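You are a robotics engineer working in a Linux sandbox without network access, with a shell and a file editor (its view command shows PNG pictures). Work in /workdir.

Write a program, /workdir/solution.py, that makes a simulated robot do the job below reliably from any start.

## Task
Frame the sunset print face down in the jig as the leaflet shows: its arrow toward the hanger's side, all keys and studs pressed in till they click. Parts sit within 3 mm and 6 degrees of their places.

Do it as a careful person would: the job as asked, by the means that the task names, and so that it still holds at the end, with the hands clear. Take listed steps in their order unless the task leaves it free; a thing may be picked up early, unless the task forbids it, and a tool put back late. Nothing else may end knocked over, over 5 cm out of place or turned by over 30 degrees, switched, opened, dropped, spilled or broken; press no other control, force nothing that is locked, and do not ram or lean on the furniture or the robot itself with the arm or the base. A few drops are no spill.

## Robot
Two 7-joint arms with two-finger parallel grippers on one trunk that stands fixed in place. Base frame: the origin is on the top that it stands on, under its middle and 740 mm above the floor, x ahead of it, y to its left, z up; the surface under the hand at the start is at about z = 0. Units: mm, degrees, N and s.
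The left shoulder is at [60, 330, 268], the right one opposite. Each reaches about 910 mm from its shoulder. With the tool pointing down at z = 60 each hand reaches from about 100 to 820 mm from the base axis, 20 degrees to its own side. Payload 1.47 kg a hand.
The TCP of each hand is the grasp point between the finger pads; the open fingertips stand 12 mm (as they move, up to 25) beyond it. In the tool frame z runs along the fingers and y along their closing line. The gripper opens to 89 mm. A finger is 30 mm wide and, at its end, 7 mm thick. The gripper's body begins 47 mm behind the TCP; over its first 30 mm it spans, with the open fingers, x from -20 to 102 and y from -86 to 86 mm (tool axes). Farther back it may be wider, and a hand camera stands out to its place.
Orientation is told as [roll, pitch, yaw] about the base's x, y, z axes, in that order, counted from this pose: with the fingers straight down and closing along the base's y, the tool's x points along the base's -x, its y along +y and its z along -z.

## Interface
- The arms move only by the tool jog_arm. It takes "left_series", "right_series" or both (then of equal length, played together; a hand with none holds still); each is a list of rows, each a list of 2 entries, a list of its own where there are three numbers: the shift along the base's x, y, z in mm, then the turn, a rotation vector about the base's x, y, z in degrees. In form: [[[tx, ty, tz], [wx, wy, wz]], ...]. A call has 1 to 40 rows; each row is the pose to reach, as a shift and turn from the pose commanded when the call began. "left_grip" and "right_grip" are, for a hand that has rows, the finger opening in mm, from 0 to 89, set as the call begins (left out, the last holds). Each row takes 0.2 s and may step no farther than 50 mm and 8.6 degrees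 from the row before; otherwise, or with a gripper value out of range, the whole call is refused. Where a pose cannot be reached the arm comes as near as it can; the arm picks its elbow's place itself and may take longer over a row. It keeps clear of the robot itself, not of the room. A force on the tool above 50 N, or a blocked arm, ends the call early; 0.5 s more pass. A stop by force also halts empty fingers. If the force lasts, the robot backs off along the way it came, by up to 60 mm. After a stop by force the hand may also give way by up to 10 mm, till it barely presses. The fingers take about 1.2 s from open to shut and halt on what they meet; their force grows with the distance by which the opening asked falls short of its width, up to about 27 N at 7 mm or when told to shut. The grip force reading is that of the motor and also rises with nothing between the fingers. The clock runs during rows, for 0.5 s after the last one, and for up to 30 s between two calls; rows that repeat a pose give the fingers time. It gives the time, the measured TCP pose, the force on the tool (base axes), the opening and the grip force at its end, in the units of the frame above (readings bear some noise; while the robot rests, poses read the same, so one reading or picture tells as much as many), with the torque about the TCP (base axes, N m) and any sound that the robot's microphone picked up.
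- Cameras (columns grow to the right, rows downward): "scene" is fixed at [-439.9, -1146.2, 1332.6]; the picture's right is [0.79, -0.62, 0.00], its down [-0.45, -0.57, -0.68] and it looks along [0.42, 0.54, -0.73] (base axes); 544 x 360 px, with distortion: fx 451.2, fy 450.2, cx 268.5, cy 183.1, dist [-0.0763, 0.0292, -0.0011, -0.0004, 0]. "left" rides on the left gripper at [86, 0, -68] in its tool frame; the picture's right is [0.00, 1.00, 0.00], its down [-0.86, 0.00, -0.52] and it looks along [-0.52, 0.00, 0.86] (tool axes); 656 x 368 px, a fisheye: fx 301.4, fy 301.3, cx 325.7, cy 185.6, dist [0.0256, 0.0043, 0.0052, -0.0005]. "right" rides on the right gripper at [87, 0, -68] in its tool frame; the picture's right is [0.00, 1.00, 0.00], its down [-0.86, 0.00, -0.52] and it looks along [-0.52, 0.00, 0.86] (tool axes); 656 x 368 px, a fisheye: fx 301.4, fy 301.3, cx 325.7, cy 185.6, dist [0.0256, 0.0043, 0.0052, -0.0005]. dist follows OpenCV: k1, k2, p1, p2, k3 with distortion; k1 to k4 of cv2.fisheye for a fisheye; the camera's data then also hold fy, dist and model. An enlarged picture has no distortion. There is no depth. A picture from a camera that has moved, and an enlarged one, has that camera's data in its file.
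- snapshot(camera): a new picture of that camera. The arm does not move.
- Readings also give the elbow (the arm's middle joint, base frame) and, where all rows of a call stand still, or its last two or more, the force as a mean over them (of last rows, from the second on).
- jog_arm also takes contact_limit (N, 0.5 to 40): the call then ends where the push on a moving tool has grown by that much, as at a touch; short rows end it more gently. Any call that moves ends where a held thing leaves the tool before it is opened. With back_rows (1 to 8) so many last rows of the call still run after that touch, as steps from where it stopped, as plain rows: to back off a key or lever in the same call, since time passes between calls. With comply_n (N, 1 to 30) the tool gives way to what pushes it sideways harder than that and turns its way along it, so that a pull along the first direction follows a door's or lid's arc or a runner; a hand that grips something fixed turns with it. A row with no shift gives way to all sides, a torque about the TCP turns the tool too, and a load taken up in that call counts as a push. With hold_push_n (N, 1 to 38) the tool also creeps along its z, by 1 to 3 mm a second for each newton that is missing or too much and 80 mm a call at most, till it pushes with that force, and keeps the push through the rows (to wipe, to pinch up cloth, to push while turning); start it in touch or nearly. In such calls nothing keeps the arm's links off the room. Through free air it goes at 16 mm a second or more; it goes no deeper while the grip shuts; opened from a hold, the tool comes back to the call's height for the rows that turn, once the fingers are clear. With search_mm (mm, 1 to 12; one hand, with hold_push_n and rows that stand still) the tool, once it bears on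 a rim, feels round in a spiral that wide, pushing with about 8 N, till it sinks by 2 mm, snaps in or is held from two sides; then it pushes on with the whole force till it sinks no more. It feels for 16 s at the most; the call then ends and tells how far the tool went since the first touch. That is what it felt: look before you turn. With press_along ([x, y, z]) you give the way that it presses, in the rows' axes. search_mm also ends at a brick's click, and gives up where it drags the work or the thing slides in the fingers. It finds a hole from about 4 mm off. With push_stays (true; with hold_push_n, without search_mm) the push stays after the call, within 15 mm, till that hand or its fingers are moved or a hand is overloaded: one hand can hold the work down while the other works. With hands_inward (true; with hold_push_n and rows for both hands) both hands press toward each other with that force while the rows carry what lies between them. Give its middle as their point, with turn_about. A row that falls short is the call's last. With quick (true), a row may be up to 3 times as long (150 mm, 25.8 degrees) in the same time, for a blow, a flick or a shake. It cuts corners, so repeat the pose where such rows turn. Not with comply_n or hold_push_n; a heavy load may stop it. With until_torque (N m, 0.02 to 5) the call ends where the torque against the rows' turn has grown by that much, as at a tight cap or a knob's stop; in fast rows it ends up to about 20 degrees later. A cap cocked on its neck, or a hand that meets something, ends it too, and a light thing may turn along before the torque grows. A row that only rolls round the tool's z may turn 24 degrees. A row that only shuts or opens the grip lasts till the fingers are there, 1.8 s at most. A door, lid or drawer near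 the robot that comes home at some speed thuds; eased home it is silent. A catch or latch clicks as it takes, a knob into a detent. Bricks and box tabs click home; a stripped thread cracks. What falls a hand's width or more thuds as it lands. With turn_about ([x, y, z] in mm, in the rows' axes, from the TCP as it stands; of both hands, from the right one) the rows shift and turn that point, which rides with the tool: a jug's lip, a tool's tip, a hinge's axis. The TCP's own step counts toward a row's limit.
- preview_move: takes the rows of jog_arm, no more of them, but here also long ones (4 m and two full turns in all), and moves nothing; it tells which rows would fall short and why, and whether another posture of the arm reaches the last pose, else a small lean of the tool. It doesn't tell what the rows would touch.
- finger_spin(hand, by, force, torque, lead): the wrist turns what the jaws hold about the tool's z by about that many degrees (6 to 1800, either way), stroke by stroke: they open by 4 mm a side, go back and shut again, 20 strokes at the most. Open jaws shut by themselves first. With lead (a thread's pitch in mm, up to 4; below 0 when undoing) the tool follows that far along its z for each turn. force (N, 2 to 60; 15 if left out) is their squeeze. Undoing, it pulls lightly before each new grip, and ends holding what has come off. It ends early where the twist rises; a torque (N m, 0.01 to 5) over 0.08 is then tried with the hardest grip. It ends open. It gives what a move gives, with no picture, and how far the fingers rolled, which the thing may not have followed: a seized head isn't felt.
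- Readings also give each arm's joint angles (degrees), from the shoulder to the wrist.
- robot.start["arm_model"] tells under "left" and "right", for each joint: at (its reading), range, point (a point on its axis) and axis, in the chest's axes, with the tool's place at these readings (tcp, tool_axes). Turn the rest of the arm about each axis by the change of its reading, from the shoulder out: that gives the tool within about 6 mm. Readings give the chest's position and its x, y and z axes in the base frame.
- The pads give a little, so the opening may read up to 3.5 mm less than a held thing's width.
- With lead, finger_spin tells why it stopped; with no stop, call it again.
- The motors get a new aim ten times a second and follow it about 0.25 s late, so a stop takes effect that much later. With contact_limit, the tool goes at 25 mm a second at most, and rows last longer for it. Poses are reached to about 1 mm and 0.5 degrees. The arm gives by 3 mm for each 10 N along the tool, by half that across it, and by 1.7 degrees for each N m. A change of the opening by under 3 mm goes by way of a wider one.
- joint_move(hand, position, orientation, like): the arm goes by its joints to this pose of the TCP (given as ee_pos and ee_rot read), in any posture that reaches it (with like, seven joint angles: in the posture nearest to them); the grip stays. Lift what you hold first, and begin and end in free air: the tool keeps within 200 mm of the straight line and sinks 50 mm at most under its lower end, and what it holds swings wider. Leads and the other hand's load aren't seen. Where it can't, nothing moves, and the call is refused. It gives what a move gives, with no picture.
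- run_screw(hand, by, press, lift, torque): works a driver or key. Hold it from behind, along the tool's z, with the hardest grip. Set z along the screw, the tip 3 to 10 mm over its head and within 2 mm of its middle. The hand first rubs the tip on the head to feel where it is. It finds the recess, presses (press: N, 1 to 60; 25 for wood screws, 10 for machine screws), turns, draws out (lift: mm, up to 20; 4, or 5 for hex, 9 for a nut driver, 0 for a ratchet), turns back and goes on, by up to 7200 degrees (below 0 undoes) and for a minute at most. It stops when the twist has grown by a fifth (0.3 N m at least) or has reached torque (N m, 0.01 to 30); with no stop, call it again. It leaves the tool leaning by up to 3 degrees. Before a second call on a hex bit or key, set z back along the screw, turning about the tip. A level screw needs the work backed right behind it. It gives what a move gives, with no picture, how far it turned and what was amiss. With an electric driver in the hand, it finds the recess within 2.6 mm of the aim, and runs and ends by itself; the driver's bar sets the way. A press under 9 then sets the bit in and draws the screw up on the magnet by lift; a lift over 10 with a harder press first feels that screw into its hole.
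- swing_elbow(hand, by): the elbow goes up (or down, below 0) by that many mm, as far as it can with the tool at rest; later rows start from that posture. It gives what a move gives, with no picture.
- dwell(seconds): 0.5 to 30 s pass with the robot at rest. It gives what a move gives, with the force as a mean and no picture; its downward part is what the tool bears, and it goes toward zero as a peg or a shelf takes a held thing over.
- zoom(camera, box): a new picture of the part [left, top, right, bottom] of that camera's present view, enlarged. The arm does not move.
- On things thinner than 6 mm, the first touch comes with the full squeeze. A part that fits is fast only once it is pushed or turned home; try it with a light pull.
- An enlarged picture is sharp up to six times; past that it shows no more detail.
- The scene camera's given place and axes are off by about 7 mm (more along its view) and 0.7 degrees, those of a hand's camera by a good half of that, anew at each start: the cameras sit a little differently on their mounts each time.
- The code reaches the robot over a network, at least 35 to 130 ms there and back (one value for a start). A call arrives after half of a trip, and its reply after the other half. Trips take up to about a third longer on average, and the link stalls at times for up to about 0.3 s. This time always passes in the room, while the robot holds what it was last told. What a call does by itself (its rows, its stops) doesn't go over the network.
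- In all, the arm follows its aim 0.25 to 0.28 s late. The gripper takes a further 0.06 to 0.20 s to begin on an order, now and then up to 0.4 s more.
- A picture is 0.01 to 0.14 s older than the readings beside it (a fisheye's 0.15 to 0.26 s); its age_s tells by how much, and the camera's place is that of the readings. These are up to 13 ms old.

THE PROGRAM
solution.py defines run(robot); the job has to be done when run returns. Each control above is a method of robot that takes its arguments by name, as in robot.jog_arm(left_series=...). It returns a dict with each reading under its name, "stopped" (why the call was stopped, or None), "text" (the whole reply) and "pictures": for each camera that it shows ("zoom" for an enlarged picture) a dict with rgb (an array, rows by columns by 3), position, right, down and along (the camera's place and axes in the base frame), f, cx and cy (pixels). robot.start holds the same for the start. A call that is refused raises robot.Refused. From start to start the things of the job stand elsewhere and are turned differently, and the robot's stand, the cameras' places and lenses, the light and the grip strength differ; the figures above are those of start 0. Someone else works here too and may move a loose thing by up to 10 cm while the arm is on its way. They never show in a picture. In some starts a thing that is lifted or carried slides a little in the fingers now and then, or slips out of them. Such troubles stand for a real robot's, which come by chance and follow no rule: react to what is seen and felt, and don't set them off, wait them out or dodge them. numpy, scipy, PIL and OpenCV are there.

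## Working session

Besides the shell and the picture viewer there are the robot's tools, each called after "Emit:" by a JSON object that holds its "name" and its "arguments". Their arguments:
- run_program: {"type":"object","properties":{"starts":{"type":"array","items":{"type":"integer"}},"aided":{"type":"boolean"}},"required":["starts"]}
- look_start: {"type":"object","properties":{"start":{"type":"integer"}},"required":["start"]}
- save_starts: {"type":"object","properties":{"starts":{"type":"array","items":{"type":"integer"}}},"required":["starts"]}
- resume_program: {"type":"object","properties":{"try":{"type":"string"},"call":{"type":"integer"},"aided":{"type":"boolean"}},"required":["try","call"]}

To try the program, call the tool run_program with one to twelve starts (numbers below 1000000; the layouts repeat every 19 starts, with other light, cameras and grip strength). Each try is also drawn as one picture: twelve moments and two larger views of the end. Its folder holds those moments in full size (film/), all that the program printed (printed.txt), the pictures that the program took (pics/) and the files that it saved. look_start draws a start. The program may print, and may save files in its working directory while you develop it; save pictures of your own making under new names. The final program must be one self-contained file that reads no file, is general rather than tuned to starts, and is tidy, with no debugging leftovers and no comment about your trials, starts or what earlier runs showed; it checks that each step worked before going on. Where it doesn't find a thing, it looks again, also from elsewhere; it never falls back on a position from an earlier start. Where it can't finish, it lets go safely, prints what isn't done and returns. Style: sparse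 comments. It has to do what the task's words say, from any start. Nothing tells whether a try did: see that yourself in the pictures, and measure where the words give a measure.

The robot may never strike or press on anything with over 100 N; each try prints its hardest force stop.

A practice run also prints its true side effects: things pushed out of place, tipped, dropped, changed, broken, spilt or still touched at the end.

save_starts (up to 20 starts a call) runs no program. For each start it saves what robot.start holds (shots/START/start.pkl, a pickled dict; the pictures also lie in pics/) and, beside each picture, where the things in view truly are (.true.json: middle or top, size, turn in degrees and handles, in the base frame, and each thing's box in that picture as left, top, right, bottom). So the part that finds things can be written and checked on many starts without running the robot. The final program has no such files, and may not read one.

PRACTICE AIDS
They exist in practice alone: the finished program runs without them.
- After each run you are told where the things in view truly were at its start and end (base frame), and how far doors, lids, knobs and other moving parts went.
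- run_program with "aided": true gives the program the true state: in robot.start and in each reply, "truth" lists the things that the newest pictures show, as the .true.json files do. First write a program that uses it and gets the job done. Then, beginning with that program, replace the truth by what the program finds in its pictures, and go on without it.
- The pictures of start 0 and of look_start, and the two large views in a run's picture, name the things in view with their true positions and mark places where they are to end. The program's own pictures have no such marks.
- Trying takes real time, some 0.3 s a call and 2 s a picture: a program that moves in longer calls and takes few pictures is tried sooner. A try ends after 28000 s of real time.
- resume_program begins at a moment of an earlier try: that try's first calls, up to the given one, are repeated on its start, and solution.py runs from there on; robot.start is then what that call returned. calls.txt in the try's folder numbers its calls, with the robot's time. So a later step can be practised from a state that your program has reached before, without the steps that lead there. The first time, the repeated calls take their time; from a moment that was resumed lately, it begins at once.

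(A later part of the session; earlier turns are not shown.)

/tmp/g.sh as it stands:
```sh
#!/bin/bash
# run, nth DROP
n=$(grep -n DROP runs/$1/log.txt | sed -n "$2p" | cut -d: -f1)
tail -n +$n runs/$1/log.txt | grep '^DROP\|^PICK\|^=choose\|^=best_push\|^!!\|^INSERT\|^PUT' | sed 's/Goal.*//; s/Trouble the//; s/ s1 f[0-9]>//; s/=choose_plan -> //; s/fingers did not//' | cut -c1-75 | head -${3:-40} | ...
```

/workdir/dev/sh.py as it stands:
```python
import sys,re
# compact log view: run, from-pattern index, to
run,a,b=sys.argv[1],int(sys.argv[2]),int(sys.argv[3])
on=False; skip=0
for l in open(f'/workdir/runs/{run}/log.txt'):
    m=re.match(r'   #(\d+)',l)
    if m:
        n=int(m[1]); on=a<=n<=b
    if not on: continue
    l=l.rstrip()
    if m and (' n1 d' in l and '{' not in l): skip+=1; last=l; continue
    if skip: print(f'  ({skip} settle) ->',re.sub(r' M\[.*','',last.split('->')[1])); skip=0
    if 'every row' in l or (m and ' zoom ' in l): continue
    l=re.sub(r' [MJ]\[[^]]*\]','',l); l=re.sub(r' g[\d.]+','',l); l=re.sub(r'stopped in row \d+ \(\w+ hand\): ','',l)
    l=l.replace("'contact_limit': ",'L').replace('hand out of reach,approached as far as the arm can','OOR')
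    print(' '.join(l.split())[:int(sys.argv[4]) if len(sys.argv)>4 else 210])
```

```bash
cd /workdir; for s in 146 147 140 152; do echo "== $s"; /tmp/g.sh 022_start$s 1 70; done
```

```text
== 146

DROP mount edge [318.  25.  41.  90.   0.  -0.] 144 | !! step Slip let go | 
PICK <mount [317.5 24.2 21.2 91. 0.2 -19.1] | =choose_plan -> | =best_push [355.  25.  21.  91.   0.   0.] 8 True | 
PICK <mount [308.5 23.5 12. -90.3 0. 0. ] | =choose_plan -> | =best_push [309. -66.   9.   7.   0.   0.] 30 True | !! inspect  mount is not where it was | 
PICK <mount [308.2 23.2 11.9 -90.3 0. 0. ] | =choose_plan -> | =best_push [310. 113.   9. 173.   0.   0.] 30 True | !! inspect  mount is not where it was | 
PICK <mount [308.2 23.6 11.9 -90.2 0. 0. ] | =choose_plan -> | 
PICK <mount [308. 23.4 11.9 89.7 -0. -0. ] | =choose_plan -> | 
PICK <mount [308.3 23.7 11.9 89.6 -0. -0. ] | =choose_plan -> | 
PICK <mount [308.3 23.5 11.9 89.7 -0. -0. ] | =choose_plan -> | 
PICK <mount [308. 23.6 11.9 89.6 -0. -0. ] | =choose_plan -> | 
PICK <mount [308.3 23.6 11.9 89.6 -0. -0. ] | =choose_plan -> | 
PICK <mount [308.1 23.5 11.9 89.6 -0. -0. ] | =choose_plan -> | !! loosen Lost no way was found to take the mount | 
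== 147

DROP long rail edge [334. 116.  57.  90.   0.  -0.] 139 | !! step Slip let go | 
PICK <long rail [329.9 116. 26.8 90. -0.1 -40.8] | =choose_plan -> | =best_push [356. 116.  21.  90.   0.   0.] 8 True | 
PICK <long rail [308. 116.2 18. 90.1 0. -0. ] | Plan(c1.6 right w26 m5.0 tip[ 0. 0. -1.]  | 
DROP long rail edge [330. 114.  50.  90.   0.  -0.] 260 | !! step Slip let go | 
PICK <long rail [324.7 113.7 24.9 88.8 -0.7 -24.3] | Plan(c3.1 right w26 m8.0 tip[ 0. 0. -1.]  | 
DROP long rail edge [330.  92.  50. -94.  -0.   0.] 334 | !! step Slip let go | 
PICK <long rail [311.1 94. 21.9 -94.6 0.2 89.9] | =choose_plan -> | =best_push [320. 208.  21. 175.   0.   0.] 8 True | 
PICK <long rail [309.7 86.4 20.8 -94.6 -0. 90.4] | =choose_plan -> | =best_push [319. 201.   9. 175.   0.   0.] 8 True | 
PICK <long rail [308.6 65.1 21.2 -94.3 -0.1 90.5] | =choose_plan -> | =best_push [300. -49.  27.  -4.   0.   0.] 8 True | 
PICK <long rail [308.8 69.2 21.9 -94.4 -0.1 90.1] | =choose_plan -> | =best_push [328.  68.  21.  86.   0.   0.] 8 True | 
PICK <long rail [308.8 68.2 21.8 -94.4 0.2 90.1] | =choose_plan -> | =best_push [318. 183.   9. 176.   0.   0.] 8 True | 
PICK <long rail [308.8 60.7 21.8 -94.3 -0.3 90.8] | =choose_plan -> | =best_push [328.  59.  21.  86.   0.   0.] 8 True | 
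PICK <long rail [308.6 60.2 21.9 -94.4 0.1 90.1] | =choose_plan -> | =best_push [317. 175.   9. 176.   0.   0.] 8 True | 
PICK <long rail [308.4 53.1 21.1 -94.4 -0.1 90.3] | =choose_plan -> | =best_push [299. -61.  27.  -4.   0.   0.] 8 True | 
PICK <long rail [307.5 56.6 20.8 -94.5 0. 90.2] | =choose_plan -> | =best_push [330. 169.  21. 168.   0.   0.] 8 True | 
PICK <long rail [306.2 46.8 21.2 -94.5 -0.1 90.5] | =choose_plan -> | !! loosen Lost no way was found to take the long rail | 
== 140

DROP long rail edge [398. -14.  57.  -4.   0.  -0.] 148 | !! step Slip let go | !! inspect  long rail is not where it was | 
PICK <long rail [395.8 -31.6 21.8 -4.2 -0.4 90.7] | =choose_plan -> | =best_push [510. -40.   9.  86.   0.   0.] 8 True | 
PICK <long rail [383.7 -29.3 21.7 -4.5 0.3 90.7] | =choose_plan -> | =best_push [498. -38.   9.  85.   0.   0.] 8 True | 
PICK <long rail [363.8 -28. 21.2 -4.5 -0.3 90.9] | =choose_plan -> | =best_push [478. -37.   9.  85.   0.   0.] 8 True | 
PICK <long rail [343.9 -26.2 21.7 -4.8 0. 90.3] | =choose_plan -> | =best_push [458. -36.   9.  85.   0.   0.] 8 True | 
PICK <long rail [327.2 -23.6 21.2 -5. -0.5 90.9] | =choose_plan -> | =best_push [442. -34.   9.  85.   0.   0.] 8 True | 
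PICK <long rail [307.8 -21.9 22.1 -5.3 0.3 90.2] | =choose_plan -> | =best_push [193. -11.   9. -95.   0.   0.] 8 True | 
PICK <long rail [328.5 -22.8 21.8 -5.3 -0.3 90.6] | =choose_plan -> | =best_push [214. -12.   9. -95.   0.   0.] 8 True | 
PICK <long rail [349.4 -23.9 21.3 -5. -0.2 91. ] | =choose_plan -> | =best_push [235. -14.   9. -95.   0.   0.] 8 True | 
PICK <long rail [357.2 -24.1 21.6 -5. 0.2 90.5] | =choose_plan -> | =best_push [359.  -5.  28. 175.   0.   0.] 8 True | 
PICK <long rail [356.8 -24. 22.3 -5. -0.1 91.2] | =choose_plan -> | !! loosen Lost no way was found to take the long rail | 
== 152

DROP long rail edge [330. -59.  57. -93.   0.  -0.] 144 | !! step Slip let go | 
PICK <long rail [317.7 -60.2 21.7 -94.5 0.4 90.3] | =choose_plan -> | =best_push [ 309. -175.    9.   -4.    0.    0.] 8 True | 
PICK <long rail [319.6 -48.4 21.4 -94.7 0.1 90.1] | =choose_plan -> | =best_push [ 310. -163.    9.   -5.    0.    0.] 8 True | 
PICK <long rail [320.6 -41.4 20.4 84.6 -5.6 -8.2] | Plan(c1.8 right w26 m8.0 tip[0. 0. 0.]  | !! pick   close on the long rail | 
PICK <long rail [321.1 -34.7 21. -95.2 -0. 90. ] | =choose_plan -> | =best_push [340. -36.  21.  85.   0.   0.] 8 True | 
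PICK <long rail [321.3 -34.8 22.2 -95.2 0.2 90.1] | =choose_plan -> | =best_push [346.  78.  21. 168.   0.   0.] 8 True | 
PICK <long rail [319. -45.5 20.8 -95.4 -0.2 90.1] | =choose_plan -> | =best_push [330.  69.  21. 175.   0.   0.] 8 True | 
PICK <long rail [318. -51.5 20.4 -95.3 0. 90. ] | =choose_plan -> | =best_push [337. -53.  21.  85.   0.   0.] 8 True | 
PICK <long rail [318.3 -51.6 21.5 -95.4 0.2 90.2] | =choose_plan -> | =best_push [ 322. -167.   21.    2.    0.    0.] 8 True | !! inspect  long rail is not where it was | 
PICK <long rail [318. -45. 21.9 -95.6 0.2 89.7] | =choose_plan -> | =best_push [339. -50.  21.  77.   0.   0.] 8 True | 
PICK <long rail [318.4 -45. 21.7 -95.4 0.3 90.1] | =choose_plan -> | =best_push [339. -44.  21.  92.   0.   0.] 8 True | !! inspect  long rail is not where it was | !! inspect  long rail is not where it was | 
```

```bash
cd /workdir; cat src/a_base.py src/b_shapes.py
```

```text
"""Assembles the panorama frame in its jig, in the order of the leaflet."""
import copy
import functools
import itertools
from collections import namedtuple

import cv2
import numpy as np
from scipy.optimize import linprog
from scipy.spatial import ConvexHull
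from scipy.spatial.transform import Rotation

inv = np.linalg.inv
norm = np.linalg.norm


class Trouble(Exception):
    """A step did not work."""


class Slip(Trouble):
    """The part has left the fingers."""


class Lost(Exception):
    """The job cannot be finished."""


# ---------------------------------------------------------------- poses

def pose(p=(0, 0, 0), yaw=0.0, pitch=0.0, roll=0.0):
    T = np.eye(4)
    T[:3, :3] = Rotation.from_euler("xyz", [roll, pitch, yaw], degrees=True).as_matrix()
    T[:3, 3] = p
    return T


DOWN = pose(pitch=180)


def apply(T, points):
    return np.asarray(points, float) @ T[:3, :3].T + T[:3, 3]


def shifted(T, d):
    T = T.copy()
    T[:3, 3] += d
    return T


def raised(T, dz):
    return shifted(T, (0, 0, dz))


def nudged(T, step):
    """T shifted by step[:3] and turned about its own origin by step[3:] (degrees)."""
    T = shifted(T, step[:3])
    T[:3, :3] = Rotation.from_rotvec(step[3:], degrees=True).as_matrix() @ T[:3, :3]
    return T


def between(A, B):
    """The step that nudges A to B."""
    turn = Rotation.from_matrix(B[:3, :3] @ A[:3, :3].T).as_rotvec(degrees=True)
    return np.r_[B[:3, 3] - A[:3, 3], turn]


def wrap(angle):
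    return (angle + 180.0) % 360.0 - 180.0


def heading(v):
    return np.degrees(np.arctan2(v[1], v[0]))


def tilt(T):
    return np.degrees(np.arccos(np.clip(T[2, 2], -1, 1)))


def unit(v):
    return v / np.maximum(norm(v, axis=-1, keepdims=True), 1e-9)


def tool_angles(T):
    """Yaw, pitch and roll of a tool pose, as the robot counts them."""
    return Rotation.from_matrix((T @ DOWN)[:3, :3]).as_euler("xyz", degrees=True)[::-1]


# ---------------------------------------------------------------- shapes

def rectangle(x0, x1, y0, y1):
    return [(x0, y0), (x1, y0), (x1, y1), (x0, y1)]


def circle(x, y, r, n=24):
    return [(x + r * np.cos(a), y + r * np.sin(a)) for a in np.arange(n) * 2 * np.pi / n]


def prism(outline, *levels):
    return np.array([(x, y, z) for z in levels for x, y in outline], float)


def block(x0, x1, y0, y1, z0, z1):
    return prism(rectangle(x0, x1, y0, y1), z0, z1)


def rounded(corners, r):
    core = corners - r * np.sign(corners - corners.mean(0))
    ball = unit(np.array([v for v in itertools.product((-2, -1, 0, 1, 2), repeat=3) if any(v)], float))
    return (core[:, None] + r * ball).reshape(-1, 3)


def loop(outline, z):
    points = prism(outline, z)
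    return list(zip(points, np.roll(points, -1, 0)))


def posts(outline, z0, z1):
    return list(zip(prism(outline, z0), prism(outline, z1)))


def cage(outline, z0, z1):
    return loop(outline, z0) + loop(outline, z1) + posts(outline, z0, z1)


def along(edges, spacing):
    """Points spread along edges, with their directions."""
    points, ways = [np.zeros((0, 3))], [np.zeros((0, 3))]
    for a, b in edges:
        n = max(1, int(norm(b - a) / spacing))
        points.append(a + np.outer((np.arange(n) + 1) / (n + 1), b - a))
        ways.append(np.tile(unit(b - a), (n, 1)))
    return np.vstack(points), np.vstack(ways)


class Solid:
    """A convex body."""

    def __init__(self, points):
        hull = ConvexHull(points)
        self.corners = points[hull.vertices]
        self.planes = np.unique(hull.equations.round(5), axis=0)
        self.middle = (points.min(0) + points.max(0)) / 2
        self.radius = norm(points - self.middle, axis=1).max()

    def gap(self, points):
        return (points @ self.planes[:, :3].T + self.planes[:, 3]).max(1)

    def hides(self, points, eye, margin):
        rays = eye - points
        near = norm(np.cross(unit(rays), self.middle - points), axis=1) < self.radius + abs(margin)
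        if near.any():
            room = -(points[near] @ self.planes[:, :3].T + self.planes[:, 3] - margin)
            rate = rays[near] @ self.planes[:, :3].T + 1e-9
            enter = np.where(rate < 0, room / rate, 0).max(1)
            leave = np.where(rate > 0, room / rate, 1).min(1)
            near[near] = np.maximum(enter, 0) < np.minimum(leave, 1)
        return near


class Shape:
    """Convex solids, with the sharp edges and the smooth bodies whose outlines a camera sees."""

    def __init__(self, name, solids, edges=(), smooth=(), spacing=3.0):
        self.name, self.edges, self.smooth, self.spacing = name, edges, smooth, spacing
        self.solids = [Solid(s) for s in solids]
        self.corners = np.vstack([s.corners for s in self.solids])
        self.radius = norm(self.corners, axis=1).max()
        self.edge_points = along(edges, spacing)

    def hides(self, points, eye, margin):
        return np.any([s.hides(points, eye, margin) for s in self.solids], axis=0)

    def gap(self, points):
        return np.min([s.gap(points) for s in self.solids], axis=0)

    def box(self, T, margin):
        (x0, y0, z0), (x1, y1, z1) = self.corners.min(0), self.corners.max(0)
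        return apply(T, block(x0 - margin, x1 + margin, y0 - margin, y1 + margin, z0, z1))

    def outline(self, eye):
        """The edge points that are seen from eye, with their directions."""
        points, ways = self.edge_points
        for body in self.smooth:
            ahead = unit(body.mean(0) - eye)
            across = np.linalg.svd(ahead[None])[2][1:]
            flat = (body - eye) @ across.T / ((body - eye) @ ahead)[:, None]
            rim = body[cv2.convexHull(np.float32(flat * 1e3), returnPoints=False)[:, 0]]
            more = along([e for e in zip(rim, np.roll(rim, -1, 0)) if norm(e[1] - e[0]) > 0.8], self.spacing)
            points, ways = np.vstack([points, more[0]]), np.vstack([ways, more[1]])
        seen = ~self.hides(points, eye, -0.05)
        return points[seen], ways[seen]


def make_rail(name, length, holes=()):
    """x runs along the rail, y toward its lip."""
    tip = length / 2

    def corner(across, depth):
        return tip - 15.8 - (across + depth) / 2 ** 0.5, 2.8 + (across - depth) / 2 ** 0.5

    half = [(tip, -13), corner(-3.7, 0), corner(-7, 11.2), corner(7, 11.2), corner(3.7, 0), (tip - 25.9, 12.9)]
    top = half + [(-x, y) for x, y in half[::-1]]
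    foot = [top[0], (tip - 31, 18), (31 - tip, 18), top[11]]
    solids = [prism(foot, -9, LIP - 9), prism([top[0], top[5], top[6], top[11]], -9, -3)]
    for piece in (half[:3] + [(half[2][0] - 1, -13)], half[3:] + [(half[3][0] - 1, 12.9)],
                  [(-5, -13), (half[2][0], -13), half[2], half[3], (-5, half[3][1])],
                  rectangle(-5, half[3][0], -13, 12.9)):
        solids += [prism(piece, -9, 9) * (side, 1, 1) for side in (1, -1)]
    edges = loop(top, 9) + posts([top[0], top[11]], -9, 9) + loop(foot, -9) + loop(foot, LIP - 9)[1:2]
    for x in holes:
        edges += loop(circle(x, 7, 2.9, 16), 9)
    return Shape(name, solids, edges, spacing=2.0)


def make_key():
    wing = [(0, -3.3), (10.9, -6.2), (10.9, 6.2), (0, 3.3)]
    solids = [prism(wing, -6.4, 6.4) * (side, 1, 1) for side in (1, -1)] + [block(-10.9, 10.9, -3.3, 3.3, -6.4, 6.4)]
    return Shape("key", solids, cage(wing + [(-10.9, 6.2), (-10.9, -6.2)], -6.4, 6.4), spacing=1.2)


def make_stud():
    """The origin is in the middle of the head's straight side; the pin points down."""
    def lathed(profile, n):
        return np.vstack([prism(circle(0, 0, r, n), z) for r, z in profile])

    dome = [(11 * np.cos(a) ** 0.87, 3.5 + 3 * np.sin(a) ** 0.87) for a in np.radians([0, 12, 25, 40, 55, 70, 85])]
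    head, pin = [(11, -3.5)] + dome, [(2.5, -3.5), (2.5, -PIN_END)]
    return Shape("stud", [lathed(head, 16), lathed(pin, 8)], smooth=[lathed(head, 48), lathed(pin, 16)], spacing=1.2)


def make_sheet(name, thickness, marks=()):
    """The origin is in the middle of the top face; the arrow and the hanger lie toward y. The ends count thrice."""
    outline = rectangle(-78.15, 78.15, -28.15, 28.15)
    rim = loop(outline, 0) + loop(outline, -thickness)
    return Shape(name, [prism(outline, -thickness, 0)], rim + 2 * rim[1::2] + list(marks))


def make_jig():
    """The origin is in the middle of the plate's top."""
    stops = [stop * (x, y, 1) for x in (1, -1) for y in (1, -1)
             for stop in (block(105.5, 117.3, 27.5, 67.3, 0, 6.9), block(77.5, 105.4, 55.5, 67.3, 0, 6.9))]
    bodies = [rounded(b, 1.7) for b in [block(-125, 125, -75, 75, -12, 0)] + stops]
    return Shape("jig", bodies, smooth=bodies, spacing=4.0)


MAT_TOP, JIG_TOP, LIP, RAIL_TOP, PIN_END = 9.0, 21.0, 5.0, 18.0, 14.0
ARROW = [(-32, 22), (-44.5, 0), (-36.7, 0), (-36.7, -21.5), (-27.3, -21.5), (-27.3, 0), (-19.5, 0)]

JIG, KEY, STUD = make_jig(), make_key(), make_stud()
LONG_RAIL, SHORT_RAIL = make_rail("long rail", 209.6, (-45, 45)), make_rail("short rail", 109.6)
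PANE = make_sheet("pane", 2)
MOUNT = make_sheet("mount", 3, loop(rectangle(-67, 67, -17, 17), 0))
PRINT = make_sheet("print", 3, loop(ARROW, 0) + loop(rectangle(-3.5, 58.8, -11.2, 11.2), 0))
BACKING = make_sheet("backing", 4, loop(rectangle(-22, 22, 12, 21), 2)[1:])
HANGER = Shape("hanger", [block(-22, 22, 12, 21, 0, 2)])
RAILS, SHEETS = (LONG_RAIL, SHORT_RAIL), (PANE, MOUNT, PRINT, BACKING)

# The parts' places in the jig, in the leaflet's order.
CORNERS = list(itertools.product((-1, 1), repeat=2))
SLOTS = {
    LONG_RAIL: [pose(yaw=a) @ pose((0, -41.8, 9)) for a in (0, 180)],
    SHORT_RAIL: [pose(yaw=a) @ pose((0, -91.8, 9)) for a in (90, 270)],
    KEY: [pose((89 * x, 39 * y, 13.5), -45 * x * y) for x, y in CORNERS],
    PANE: [pose((0, 0, LIP + 2))],
    MOUNT: [pose((0, 0, LIP + 5))],
    PRINT: [pose((0, 0, LIP + 8))],
    BACKING: [pose((0, 0, LIP + 12))],
    STUD: [pose((45 * x, 34.8 * y, 21.7)) for x, y in CORNERS],
}
FRAME = Shape("frame", [apply(T, s.corners) for rail in RAILS for T in SLOTS[rail] for s in rail.solids],
              [apply(T, edge) for rail in RAILS for T in SLOTS[rail] for edge in rail.edges], spacing=2.0)

# The mat carries a wooden rack and four pairs of rests; the leaflet stands behind it.
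RESTS = [pose((x, 250, MAT_TOP + 8), -90) for x in (-132, -44, 44, 132)]
MAT = Shape("mat", [block(-175, 175, -350, 350, 0, MAT_TOP), block(-129, -101, -335.5, -150.5, 0, 21)]
            + [apply(rest, block(x - 4, x + 4, -22, 22, -8, 0)) for rest in RESTS for x in (-49, 49)],
            loop(rectangle(-175, 175, -350, 350), MAT_TOP), spacing=10.0)
LEAFLET = Shape("leaflet", [np.vstack([block(184, 370, -215, 215, 0, 8), block(325, 370, -215, 215, 270, 280)])])
STAND = Shape("stand", [prism(circle(0, 0, 50), 0, 330)]
              + [prism(circle(60, y, r), 0, top) for y in (330, -330) for r, top in ((62, 14), (50, 330))])

FINGER = Shape("finger", [block(-15, 15, 0, 7, -38, 0), block(-9, 9, 3, 13, -50, -12),
                          np.vstack([block(-14, 14, 3, 20, -50, -40), block(-14, 14, 3, 42, -85, -60)])])
WRIST = (0, 0, -247)


def finger_reach(opening):
    """How far the fingertips stand beyond the TCP."""
    return np.interp(opening, (0, 14, 26, 40, 56, 70, 80, 89), (24.2, 25.2, 25.2, 24.0, 21.7, 18.5, 15.4, 12.0))


FINGERTIPS = pose((0, 0, finger_reach(0))) @ DOWN


def fingers(tool, opening):
    return [(FINGER, tool @ pose(yaw=turn) @ pose((0, opening / 2, finger_reach(opening)))) for turn in (0, 180)]
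```

```bash
cd /workdir; cat src/e_hand.py; for s in 151 139 150; do echo "== $s"; /tmp/g.sh 022_start$s 1 60; done; cat dev/lay2.py
```

```text
# ---------------------------------------------------------------- the hands

PLAIN = [40, -45, -35, 126, -25, 95, 25]  # a posture from which an arm can fold up close to its base


class Hand:
    def __init__(self, robot, side):
        self.robot, self.side, self.sign = robot, side, 1 if side == "left" else -1
        self.shoulder = np.array([60.0, 330 * self.sign, 0])
        self.clicked = False
        self.read(robot.start)
        self.aim, self.asked = self.tool, self.opening
        self.lens = robot.start["pictures"][side]
        self.mount = inv(self.tool) @ camera_pose(self.lens)
        self.grey = None

    def read(self, reply):
        roll, pitch, yaw = reply[f"{self.side}_ee_rot"]
        self.tool = pose(reply[f"{self.side}_ee_pos"], yaw, pitch, roll) @ DOWN
        self.opening, self.force = reply[f"{self.side}_opening"], np.array(reply[f"{self.side}_force"])
        joints = reply[f"{self.side}_joint angles"]
        self.wrist, self.elbow = self.sign * joints[6], reply[f"{self.side}_elbow"][2]
        self.askew = max(abs(joints[2] - PLAIN[2]), abs(joints[0]) - 60, abs(joints[4]) - 60)
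        self.text = reply["text"]
        self.clicked |= "heard" in self.text and ("snap" in self.text or "click" in self.text)

    def rows(self, poses):
        rows, turn = [], np.zeros(3)
        for step in (between(self.aim, T) for T in poses):
            turn = min(step[3:], step[3:] - 360 * unit(step[3:]), key=lambda v, last=turn: norm(v - last))
            rows.append([step[:3].tolist(), turn.tolist()])
        return rows

    def play(self, poses, grip=None, **options):
        """Runs through the poses and tells whether the hand came to the last one."""
        if grip is not None and grip != self.asked:
            options[f"{self.side}_grip"] = self.asked = float(grip)
        while poses:
            part = list(itertools.takewhile(lambda T: norm(between(self.aim, T)[3:]) < 150, poses[:40]))
            reply = self.robot.jog_arm(**{f"{self.side}_series": self.rows(part)}, **options)
            self.read(reply)
            move = between(self.aim, part[-1])[:3]
            self.aim, poses = part[-1], poses[len(part):]
            options.pop(f"{self.side}_grip", None)
            miss = between(self.aim, self.tool)
            if "row's line" in self.text:
                self.aim = shifted(self.aim, unit(move) * (unit(move) @ miss[:3]))
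                return False
            if reply["stopped"] or norm(miss) > 7:
                self.aim = self.tool
                if "left the tool" in self.text:
                    raise Slip("a part slipped out of the fingers")
                return False
        return True

    def learn(self, gain):
        """Takes part of what the resting hand is off by as a lasting offset of its aim."""
        miss = between(self.aim, self.tool)
        self.aim = nudged(self.aim, np.r_[gain * miss[:3], (norm(miss[3:]) > 0.55) * 0.7 * miss[3:]])

    def twist(self, T):
        """How far the wrist is turned from the middle of its range at a pose."""
        return wrap(tool_angles(T)[0] - heading(T[:3, 3] - self.shoulder) - 180)

    def strain(self, T):
        """How awkward a pose near the table is for this arm."""
        wrist = apply(T, WRIST)
        own, other = (norm((wrist - self.shoulder * (1, side, 1))[:2]) for side in (1, -1))
        stretch = np.hypot(own - 76, wrist[2] - 268)
        if own < 165 or stretch > 600 or other < 125 or abs(self.twist(T)) > 168:
            return np.inf
        return max(0, 215 - own, 215 - other) / 9 + max(0, stretch - 480) / 45 + (self.twist(T) / 125) ** 4

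    def way(self, A, B, step=42.0):
        """Poses from A to B that keep off the arm's own base and within the wrist's range."""
        ends = np.array([T[:3, 3] - self.shoulder for T in (A, B)])
        angles = np.array([[self.twist(T), *tool_angles(T)[1:]] for T in (A, B)])
        if A is self.aim:
            angles[0, 0] = self.wrist + wrap(angles[0, 0] - self.wrist)
        nearest = min(230, *norm(ends[:, :2], axis=1))
        for count in itertools.count(1 + int(max(norm(ends[1] - ends[0]) / step, norm(between(A, B)[3:]) / 8))):
            poses = [A]
            for t in np.arange(1, count + 1) / count:
                p, (twist, pitch, roll) = (1 - t, t) @ ends, (1 - t, t) @ angles
                p[:2] *= max(1.0, nearest / norm(p[:2]))
                poses.append(pose(p + self.shoulder, twist + heading(p) + 180, pitch, roll) @ DOWN)
            steps = np.array([between(*pair) for pair in zip(poses, poses[1:])])
            if norm(steps[:, :3], axis=1).max() < 49 and norm(steps[:, 3:], axis=1).max() < 8:
                return poses[1:]

    def legs(self, stops, step=42.0):
        return [self.way(*pair, step) for pair in zip([self.aim, *stops], stops)]

    def reaches(self, stops):
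        poses = [T for leg in self.legs(stops) for T in leg[::-4][::-1]]
        try:
            reply = self.robot.preview_move(**{f"{self.side}_series": self.rows(poses)})
        except self.robot.Refused:
            return False
        return "fall short" not in reply["text"]

    def go(self, *stops, grip=None, step=42.0, rest=2):
        poses = [T for leg in self.legs(stops, step) for T in leg + leg[-1:]][:-1]
        last = between(stops[-1], ([self.aim] + poses)[-2])
        poses[-1:] = [nudged(stops[-1], last * share) for share in (0.3, 0.08, 0.02)[:3 * rest]] + [stops[-1]] * (1 + rest)
        if not self.play(poses, grip):
            raise Trouble(f"the {self.side} hand was held up on its way")

    def unwind(self, stops):
        """Goes by the stops to free air and takes a plain posture there."""
        self.play([T for leg in self.legs(stops) for T in leg])
        if self.tool[2, 3] > stops[-1][2, 3] - 80:
            self.read(self.robot.joint_move(hand=self.side, position=stops[-1][:3, 3].tolist(),
                                            orientation=tool_angles(stops[-1])[::-1].tolist(), like=PLAIN))
            self.aim = self.tool

    def lift_elbow(self):
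        if self.elbow < 420:
            self.read(self.robot.swing_elbow(hand=self.side, by=520 - self.elbow))

    def line(self, target, step):
        move = between(self.aim, target)
        count = 1 + int(max(norm(move[:3]) / step, norm(move[3:]) / 5))
        return [nudged(self.aim, move * k / count) for k in range(1, count + 1)]

    def settle(self, target, tolerance=0.4):
        """Corrects the hand's place in free air till it reads within the tolerance."""
        for attempt in range(12):
            if not self.play(self.line(target, 5)):
                raise Trouble(f"the {self.side} hand was held up")
            if norm(between(self.tool, target)[:3] * (1, 1, 0.4)) < tolerance + 0.025 * attempt or self.force[2] > 7:
                return
            self.learn(0.35)

    def rise(self, height):
        self.play(self.line(raised(self.aim, 6), 4) + [raised(self.aim, z) for z in np.linspace(12, height, 3)] + [raised(self.aim, height)])
        if norm(between(self.aim, self.tool)) > 2.5:
            self.learn(1.0)

    def feel(self, target, limit, step=3.0):
        """Goes straight to a pose and tells whether it came there without a touch."""
        return self.play(self.line(target, step), contact_limit=limit)

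    def grip(self, opening):
        self.play([self.aim], opening)

    def zoom(self, box):
        picture = self.robot.zoom(camera=self.side, box=[int(v) for v in box])["pictures"]["zoom"]
        return View(picture, self)

    def look(self, points):
        """A picture that takes in the points as far as it can."""
        q = apply(inv(self.tool @ self.mount), points)
        angle = np.arctan2(norm(q[:, :2], axis=1), q[:, 2])[:, None]
        uv = unit(q[:, :2]) * angle * (1 + self.lens["dist"][0] * angle ** 2) * self.lens["f"] + (self.lens["cx"], self.lens["cy"])
        size = np.array(self.lens["rgb"].shape[1::-1])
        half = int(np.clip(np.ptp(uv, axis=0).max() / 2 + 6, 30, size[1] / 2))
        middle = np.int32(np.clip((uv.min(0) + uv.max(0)) / 2, half, size - half))
        return self.zoom([*(middle - half), *(middle + half)])

    def viewpoint(self, point, distance, twist, pitch=0.0):
        T = pose(yaw=heading(point - self.shoulder) + 180 + twist, pitch=pitch) @ DOWN
        return shifted(T, point - apply(T, self.mount[:3, 3] + distance * unit(np.array([-0.4, 0, 1]))))


== 151

DROP pane flat [ 319. -127.   38.  -89.    0.    0.] 147 | !! step Slip let go | 
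PICK <pane [ 318. -128.5 17.1 92.2 -4.4 -1.5] | Plan(c0.6 left w56.4 m8.0 tip[ 0. 0. -4.2]  | 
DROP pane flat [259. 125.  33. 175.   0.   0.] 239 | !! step Slip let go | 
PICK <pane [258.2 124. 15.5 174. 4.1 0.7] | Plan(c1.0 left w56.4 m8.0 tip[ 0. 0. -3.5]  | 
DROP pane flat [259. 125.  33. 169.   0.   0.] 327 | !! step Slip let go | 
PICK <pane [259.7 124.6 16.5 168.5 4.2 0.9] | Plan(c0.6 left w56.4 m8.0 tip[ 0. 0. -4.2]  | 
DROP pane edge [428. -73.  44.  -4.  -0.   0.] 407 | !! step Slip let go | !! inspect  pane is not where it was | !! survey Lost it was not found on the table | 
== 139

DROP pane edge [324. 104.  40. -84.  -0.  -0.] 144 | !! step Slip let go | 
PICK <pane [325.7 104.4 23.3 96.8 3.2 -6.2] | Plan(c1.6 left w56.4 m8.0 tip[ 0. 0. -3.2]  | 
DROP pane flat [265. 135.  34. -74.   0.   0.] 239 | !! step Slip let go | 
PICK <pane [264.8 135.1 16.4 104.7 5.3 -0.6] | Plan(c0.5 left w56.4 m8.0 tip[ 0. 0. -4.4]  | 
DROP pane flat [ 265.  135.   26. -124.    0.    0.] 337 | !! step Slip let go | 
PICK <pane [262.2 135.6 10.9 55.6 0. -0. ] | Plan(c4.4 left w56.4 m8.0 tip[ 0. 0. -2.2]  | 
DROP pane edge [320. 126.  34. -88.  -0.  -0.] 414 | !! step Slip a part slipped out of the fingers | 
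PICK <pane [303. 122.7 19.1 25.2 -4.7 -3.4] | Plan(c1.1 left w56.4 m5.0 tip[ 0. 0. -4.9]  | 
DROP pane edge [389. -22.  42.  -1.   0.  -0.] 490 | !! step Slip let go | !! survey Lost it was not found on the table | 
== 150

DROP pane edge [387.  91.  43. 173.  -0.  -0.] 161 | !! step Slip let go | 
PICK <pane [386.9 88.4 20.5 -5.9 -0.2 23. ] | =choose_plan -> | =best_push [391. 125.  28. 174.   0.   0.] 8 True | 
PICK <pane [386.4 84.9 17.2 -5. -0.6 14.3] | =choose_plan -> | =best_push [474.  77.   9.  85.   0.   0.] 18 True | !! inspect  pane is not where it was | 
PICK <pane [325.2 87.4 16.9 -2.5 -0.9 14.1] | =choose_plan -> | =best_push [ 322.  127.    9. -176.    0.    0.] 8 True | 
PICK <pane [325.2 87.4 17. -2.4 -1. 12.1] | =choose_plan -> | =best_push [ 312.  128.    9. -175.    0.    0.] 8 True | 
PICK <pane [325.5 87.3 16.8 -2.4 -0.9 11.8] | =choose_plan -> | =best_push [237.  91.   9. -92.   0.   0.] 8 True | !! inspect  pane is not where it was | 
PICK <pane [349.7 81.1 15.8 174.5 0.1 -12.5] | =choose_plan -> | =best_push [438.  62.   9.  78.   0.   0.] 8 True | 
PICK <pane [325.3 84.4 15.5 172.5 -0. -14. ] | =choose_plan -> | =best_push [413.  73.   9.  82.   0.   0.] 18 True | 

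# practice only: leaves one part in awkward places again and again
def _assemble(s):
    r=np.random.default_rng(int(s.robot.start['pictures']['left']['rgb'].sum())); s.prepare(); b=s.bench
    sh=[LONG_RAIL,SHORT_RAIL,LONG_RAIL,SHORT_RAIL,PANE,PRINT,PANE,MOUNT][int(r.integers(8))]
    def deliver(stage):
        h=s.hand
        if s.robot.t>720: raise Lost('dev end')
        rel=Relief(b.things()); mode=r.choice(['flat','edge','edge']) if sh in SHEETS else r.choice(['edge','edge','roll'])
        for _ in range(30):
            spot=b.free_spots(None)[int(r.integers(2))]
            if mode=='flat': T=pose((*spot[:2],9+8),r.uniform(0,360))
            elif mode=='roll': T=pose((*spot[:2],60),r.uniform(0,360),0,-35)
            else:
                k=int(r.choice([0,0,0,1,1,2,3])); T=b.jig@pose(yaw=90*k)@pose((r.uniform(-40,40),-(75,125)[k%2]-(r.uniform(6,20) if sh in SHEETS else r.uniform(3,9)),0),r.choice([0,180])+r.uniform(-6,6))
            tool=T@inv(s.held); tool=raised(tool,max(0,rel.lift(apply(tool,np.vstack([s.room_taken(),hand_cloud(s.width,8)])))+(10 if sh in SHEETS else 20)))
            if tool[2,3]<110 and h.strain(tool)<3 and h.reaches(s.route_to(tool)): break
        log('DROP',sh.name,mode,P(tool@s.held).round(),int(s.robot.t)); s.last=tool[:3,3]
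        s.travel(tool); h.grip(s.width+16); h.play([h.aim]*3); h.rise(30); h.grip(0)
        raise Slip('let go')
    s.deliver=deliver; s.last=None; lying=b.lying
    while s.robot.t<900:
        try:
            if s.last is not None and not s.load and b.lying(sh):
                t=min(b.lying(sh),key=lambda t:norm(t.place-s.last)); s.unwind(65)
                s.pick(t,SLOTS[sh]) if t.sure else s.inspect(t); s.last=t.place
            else: s.step(sh)
        except (Trouble,s.robot.Refused) as e: s.recover()
    raise Lost('dev cap')
Job.assemble=_assemble
```

```bash
cd /workdir; cat /tmp/c.sh; /tmp/c.sh 022_start146 "=best_push" 2 14 1 260; echo; /tmp/g.sh 022_start149 1 60;  /tmp/g.sh 022_start145 1 60;  /tmp/g.sh 022_start148 1 60
```

```text
#!/bin/bash
# run pattern nth before after
n=$(grep -n "$2" runs/$1/log.txt | sed -n "$3p" | cut -d: -f1); c=$(head -$n runs/$1/log.txt | grep -o '^   #[0-9]*' | tail -1 | tr -d ' #'); python3 dev/sh.py $1 $((c-$4)) $((c+$5)) ${6:-150}
#88 t258 r n12 d[-34.7 -0.8 92.6] {'right_grip': 89.0} -> [291.8,25.5,165.8] [0.2,0.0,-68.5] F[-0.4,-0.5,0.0] o88.8
#91 t263 r n23 d[2. 1.9 0. ] -> [294.1,25.5,168.0] [0.1,0.1,-178.6] F[-0.6,-0.2,-0.2] o88.8
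=recheck <long rail [205.6 64.6 17.9 -90. 0. 0. ] s1 f0> [v23 v22] -> [0.85 [205.38 65.15 17.87 -89.95 0. 0.02]]
=recheck <key [ 266.5 -145. 15.4 29.7 0. -0. ] s1 f0> [v22] -> [0.90 [ 266.33 -144.87 15.39 28.42 0. -0. ]]
=recheck <stud [312.6 -93.1 23. 0.1 -0. 0. ] s1 f0> [v22 v23] -> [0.75 [312.01 -93.18 22.99 0.15 -0. 0. ]]
=recheck <key [191.4 -82.4 15.4 8.7 0. -0. ] s1 f0> [v23] -> [0.90 [191.1 -82.14 15.4 9.58 0. -0. ]]
=review [v22 v23] -> [<mount [308.5 23.5 12. -90.3 0. 0. ] s1 f0>]
PICK <mount [308.5 23.5 12. -90.3 0. 0. ] s1 f0>
=choose_plan ->
LOOSEN <mount [308.5 23.5 12. -90.3 0. 0. ] s1 f1>
#93 t285 r n12 d[ 45.7 -355.4 201.9] -> [339.1,-330.5,370.9] [-0.1,0.1,-179.9] F[0.5,-0.5,-0.6] o88.8
#94 t286 joint_move {'hand': 'right', 'position': [340.0, -330.0, 370.0], 'orientation': [0.0, -1.2722218725854067e-14, 180.0], 'like': [40, -45, -35, 126, -25, 95, 25]} -> [339.9, -330.0, 370.2] [-0.1, 0.1, -179.9] E[-50.6, -463.8, 510.7] None
#95 t289 r n1 d[0. 0. 0.] {'right_grip': 0.0} -> [339.8,-329.9,370.1] [0.0,0.1,-179.9] F[-0.3,0.6,-0.6] o0.1
#97 t294 r n19 d[ -30.9 263.7 -316.7] -> [309.5,-67.4,53.5] [0.1,-0.2,-173.2] F[-0.4,-1.1,0.4] o0.1
  (2 settle) ->  [309.0,-66.3,53.3] [0.1,-0.2,-173.2] F[-0.4,0.0,-0.7]
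#100 t299 r n14 d[ 0. 0. -20.] {L2} -> [308.6,-65.4,33.5] [0.1,-0.2,-173.3] F[0.2,0.0,-0.1] o0.1
#101 t300 r n30 d[-13.6 115.2 0. ] {L7} -> [309.6,-58.4,35.9] [-0.2,0.0,-173.1] F[0.8,2.0,3.7] o0.1 touch
#102 t302 r n6 d[ 0. 0. 30.] -> [308.7,-60.9,63.3] [0.0,-0.2,-173.2] F[-0.6,-0.8,0.3] o0.1
=best_push [309. -66. 9. 7. 0. 0.] 30 True
INSPECT <mount [295.4 134.7 12. -90.3 0. 0. ] s0 f1>


DROP long rail edge [332. 101.  50. -96.   0.   0.] 171 | !! step Slip let go | 
PICK <long rail [315.9 103.3 20. 85.9 -0.1 178.7] | =choose_plan -> | =best_push [337. 102.  18.  86.   0.  30.] 17 False | =best_push [338. 122.  18.  86.   0.  30.] 17 False | =best_push [336.  82.  18.  86.   0.  30.] 17 False | =best_push [344. 101.  21.  86.   0.   0.] 8 True | !! inspect  long rail is not where it was | 
PICK <long rail [319.9 102.1 22.3 -93. -0.1 33.8] | Plan(c6.3 right w26 m2.5 tip[0. 0. 0.]  | 
DROP long rail edge [ 377.  -17.   58. -177.    0.   -0.] 362 | !! step Slip let go | 
PICK <long rail [379.2 -17.6 26.8 178.2 0.1 -40.5] | =choose_plan -> | =best_push [380.   8.  28. 178.   0.   0.] 30 True | !! inspect  long rail is not where it was | 
PICK <long rail [379.2 -34.2 18. 176.5 0. 0. ] | Plan(c5.0 right w26 m8.0 tip[0. 0. 3.]  | 
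DROP long rail roll [275. 224.  63. 171.   0. -35.] 502 | !! step Slip let go | 
PICK <long rail [274.7 224.8 27.4 168.1 6. -2.1] | Plan(c1.2 right w26 m8.0 tip[ 0. 0. -1.]  | 
DROP long rail edge [330.  97.  50.  89.  -0.  -0.] 575 | !! step Slip let go | 
PICK <long rail [326.7 95.9 25.3 89.6 -0.2 -29.3] | Plan(c3.7 right w26 m8.0 tip[ 0. 0. -1.]  | 
DROP long rail roll [ 275.  224.   64. -163.    0.  -35.] 648 | !! step Slip let go | 
PICK <long rail [ 250.9 249.2 30.8 6.2 -1. -179.4] | =choose_plan -> | =best_push [254. 226.  30.   8.   0.  30.] 17 True | !! inspect  long rail is not where it was | 
PICK <long rail [ 267.2 249.2 22.2 -173.5 0.1 26.2] | Plan(c4.4 left w26 m5.0 tip[-18. 0. -1.]  | !! step Lost dev end | 

DROP mount edge [496.   3.  61. -95.   0.   0.] 145 | !! step Slip let go | 
PICK <mount [500.5 0.5 21.6 -95.6 -2.7 -23.4] | =choose_plan -> | =best_push [509.  88.  21. 174.   0.   0.] 30 True | !! inspect  mount is not where it was | 
PICK <mount [504.9 -6.2 17.7 -87.8 0.8 -17.8] | =choose_plan -> | =best_push [502.  84.  21. 175.   0.   0.] 30 True | 
PICK <mount [ 508.1 -116.3 17. 90. -0.2 18.4] | =choose_plan -> | =best_push [509. -26.  21. 173.   0.   0.] 30 True | !! inspect  mount is not where it was | 
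PICK <mount [ 507.8 -117.6 16.8 90. 0.1 19.3] | =choose_plan -> | =best_push [519. -28.  16. 173.   0.   0.] 30 True | !! inspect  mount is not where it was | 
PICK <mount [ 506.3 -188. 12. -89.3 -0. 0. ] | Plan(c6.6 right w56.4 m8.0 tip[40. 0. -3.2]  | 
DROP mount edge [321. -12.  41. -94.   0.   0.] 586 | !! step Slip let go | 
PICK <mount [320.6 -13.3 21.3 86.3 -0. -19.8] | =choose_plan -> | =best_push [326.  75.  21. 176.   0.   0.] 45 True | !! inspect  mount is not where it was | 
PICK <mount [316.9 -36.4 19.4 83.9 -1.4 -12.4] | Plan(c8.5 left w56.4 m5.0 tip[20. 0. -2.]  | !! step Lost dev end | 

DROP pane flat [296. -38.  34. -92.   0.   0.] 139 | !! step Slip let go | 
PICK <pane [291.3 -39.3 17.2 84. 0.6 -15.4] | =choose_plan -> | =best_push [ 293. -130.   22.    1.    0.    0.] 30 True | !! inspect  pane is not where it was | !! inspect  pane is not where it was | 
PICK <pane [285.3 -28.7 10.5 84.8 0.6 -1.4] | =choose_plan -> | =best_push [ 288. -119.    9.    2.    0.    0.] 30 True | !! inspect  pane is not where it was | 
PICK <pane [286. -28.5 11. 84.5 0. -0. ] | Plan(c5.6 left w56.4 m8.0 tip[20. 0. -2.2]  | 
DROP pane flat [282. 126.  49.  43.   0.   0.] 611 | !! step Slip let go | 
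PICK <pane [477.7 361.7 22. -90.2 -0. 0. ] | Plan(c4.4 left w56.4 m8.0 tip[ 0. 0. -2.2]  | !! pick  pane is not as it was | !! inspect  pane is not where it was | 
PICK <pane [281.6 126.9 26.5 42.8 2.3 -0.7] | Plan(c0.8 left w56.4 m8.0 tip[ 0. 0. -4.9]  | !! step Lost dev end | 
```

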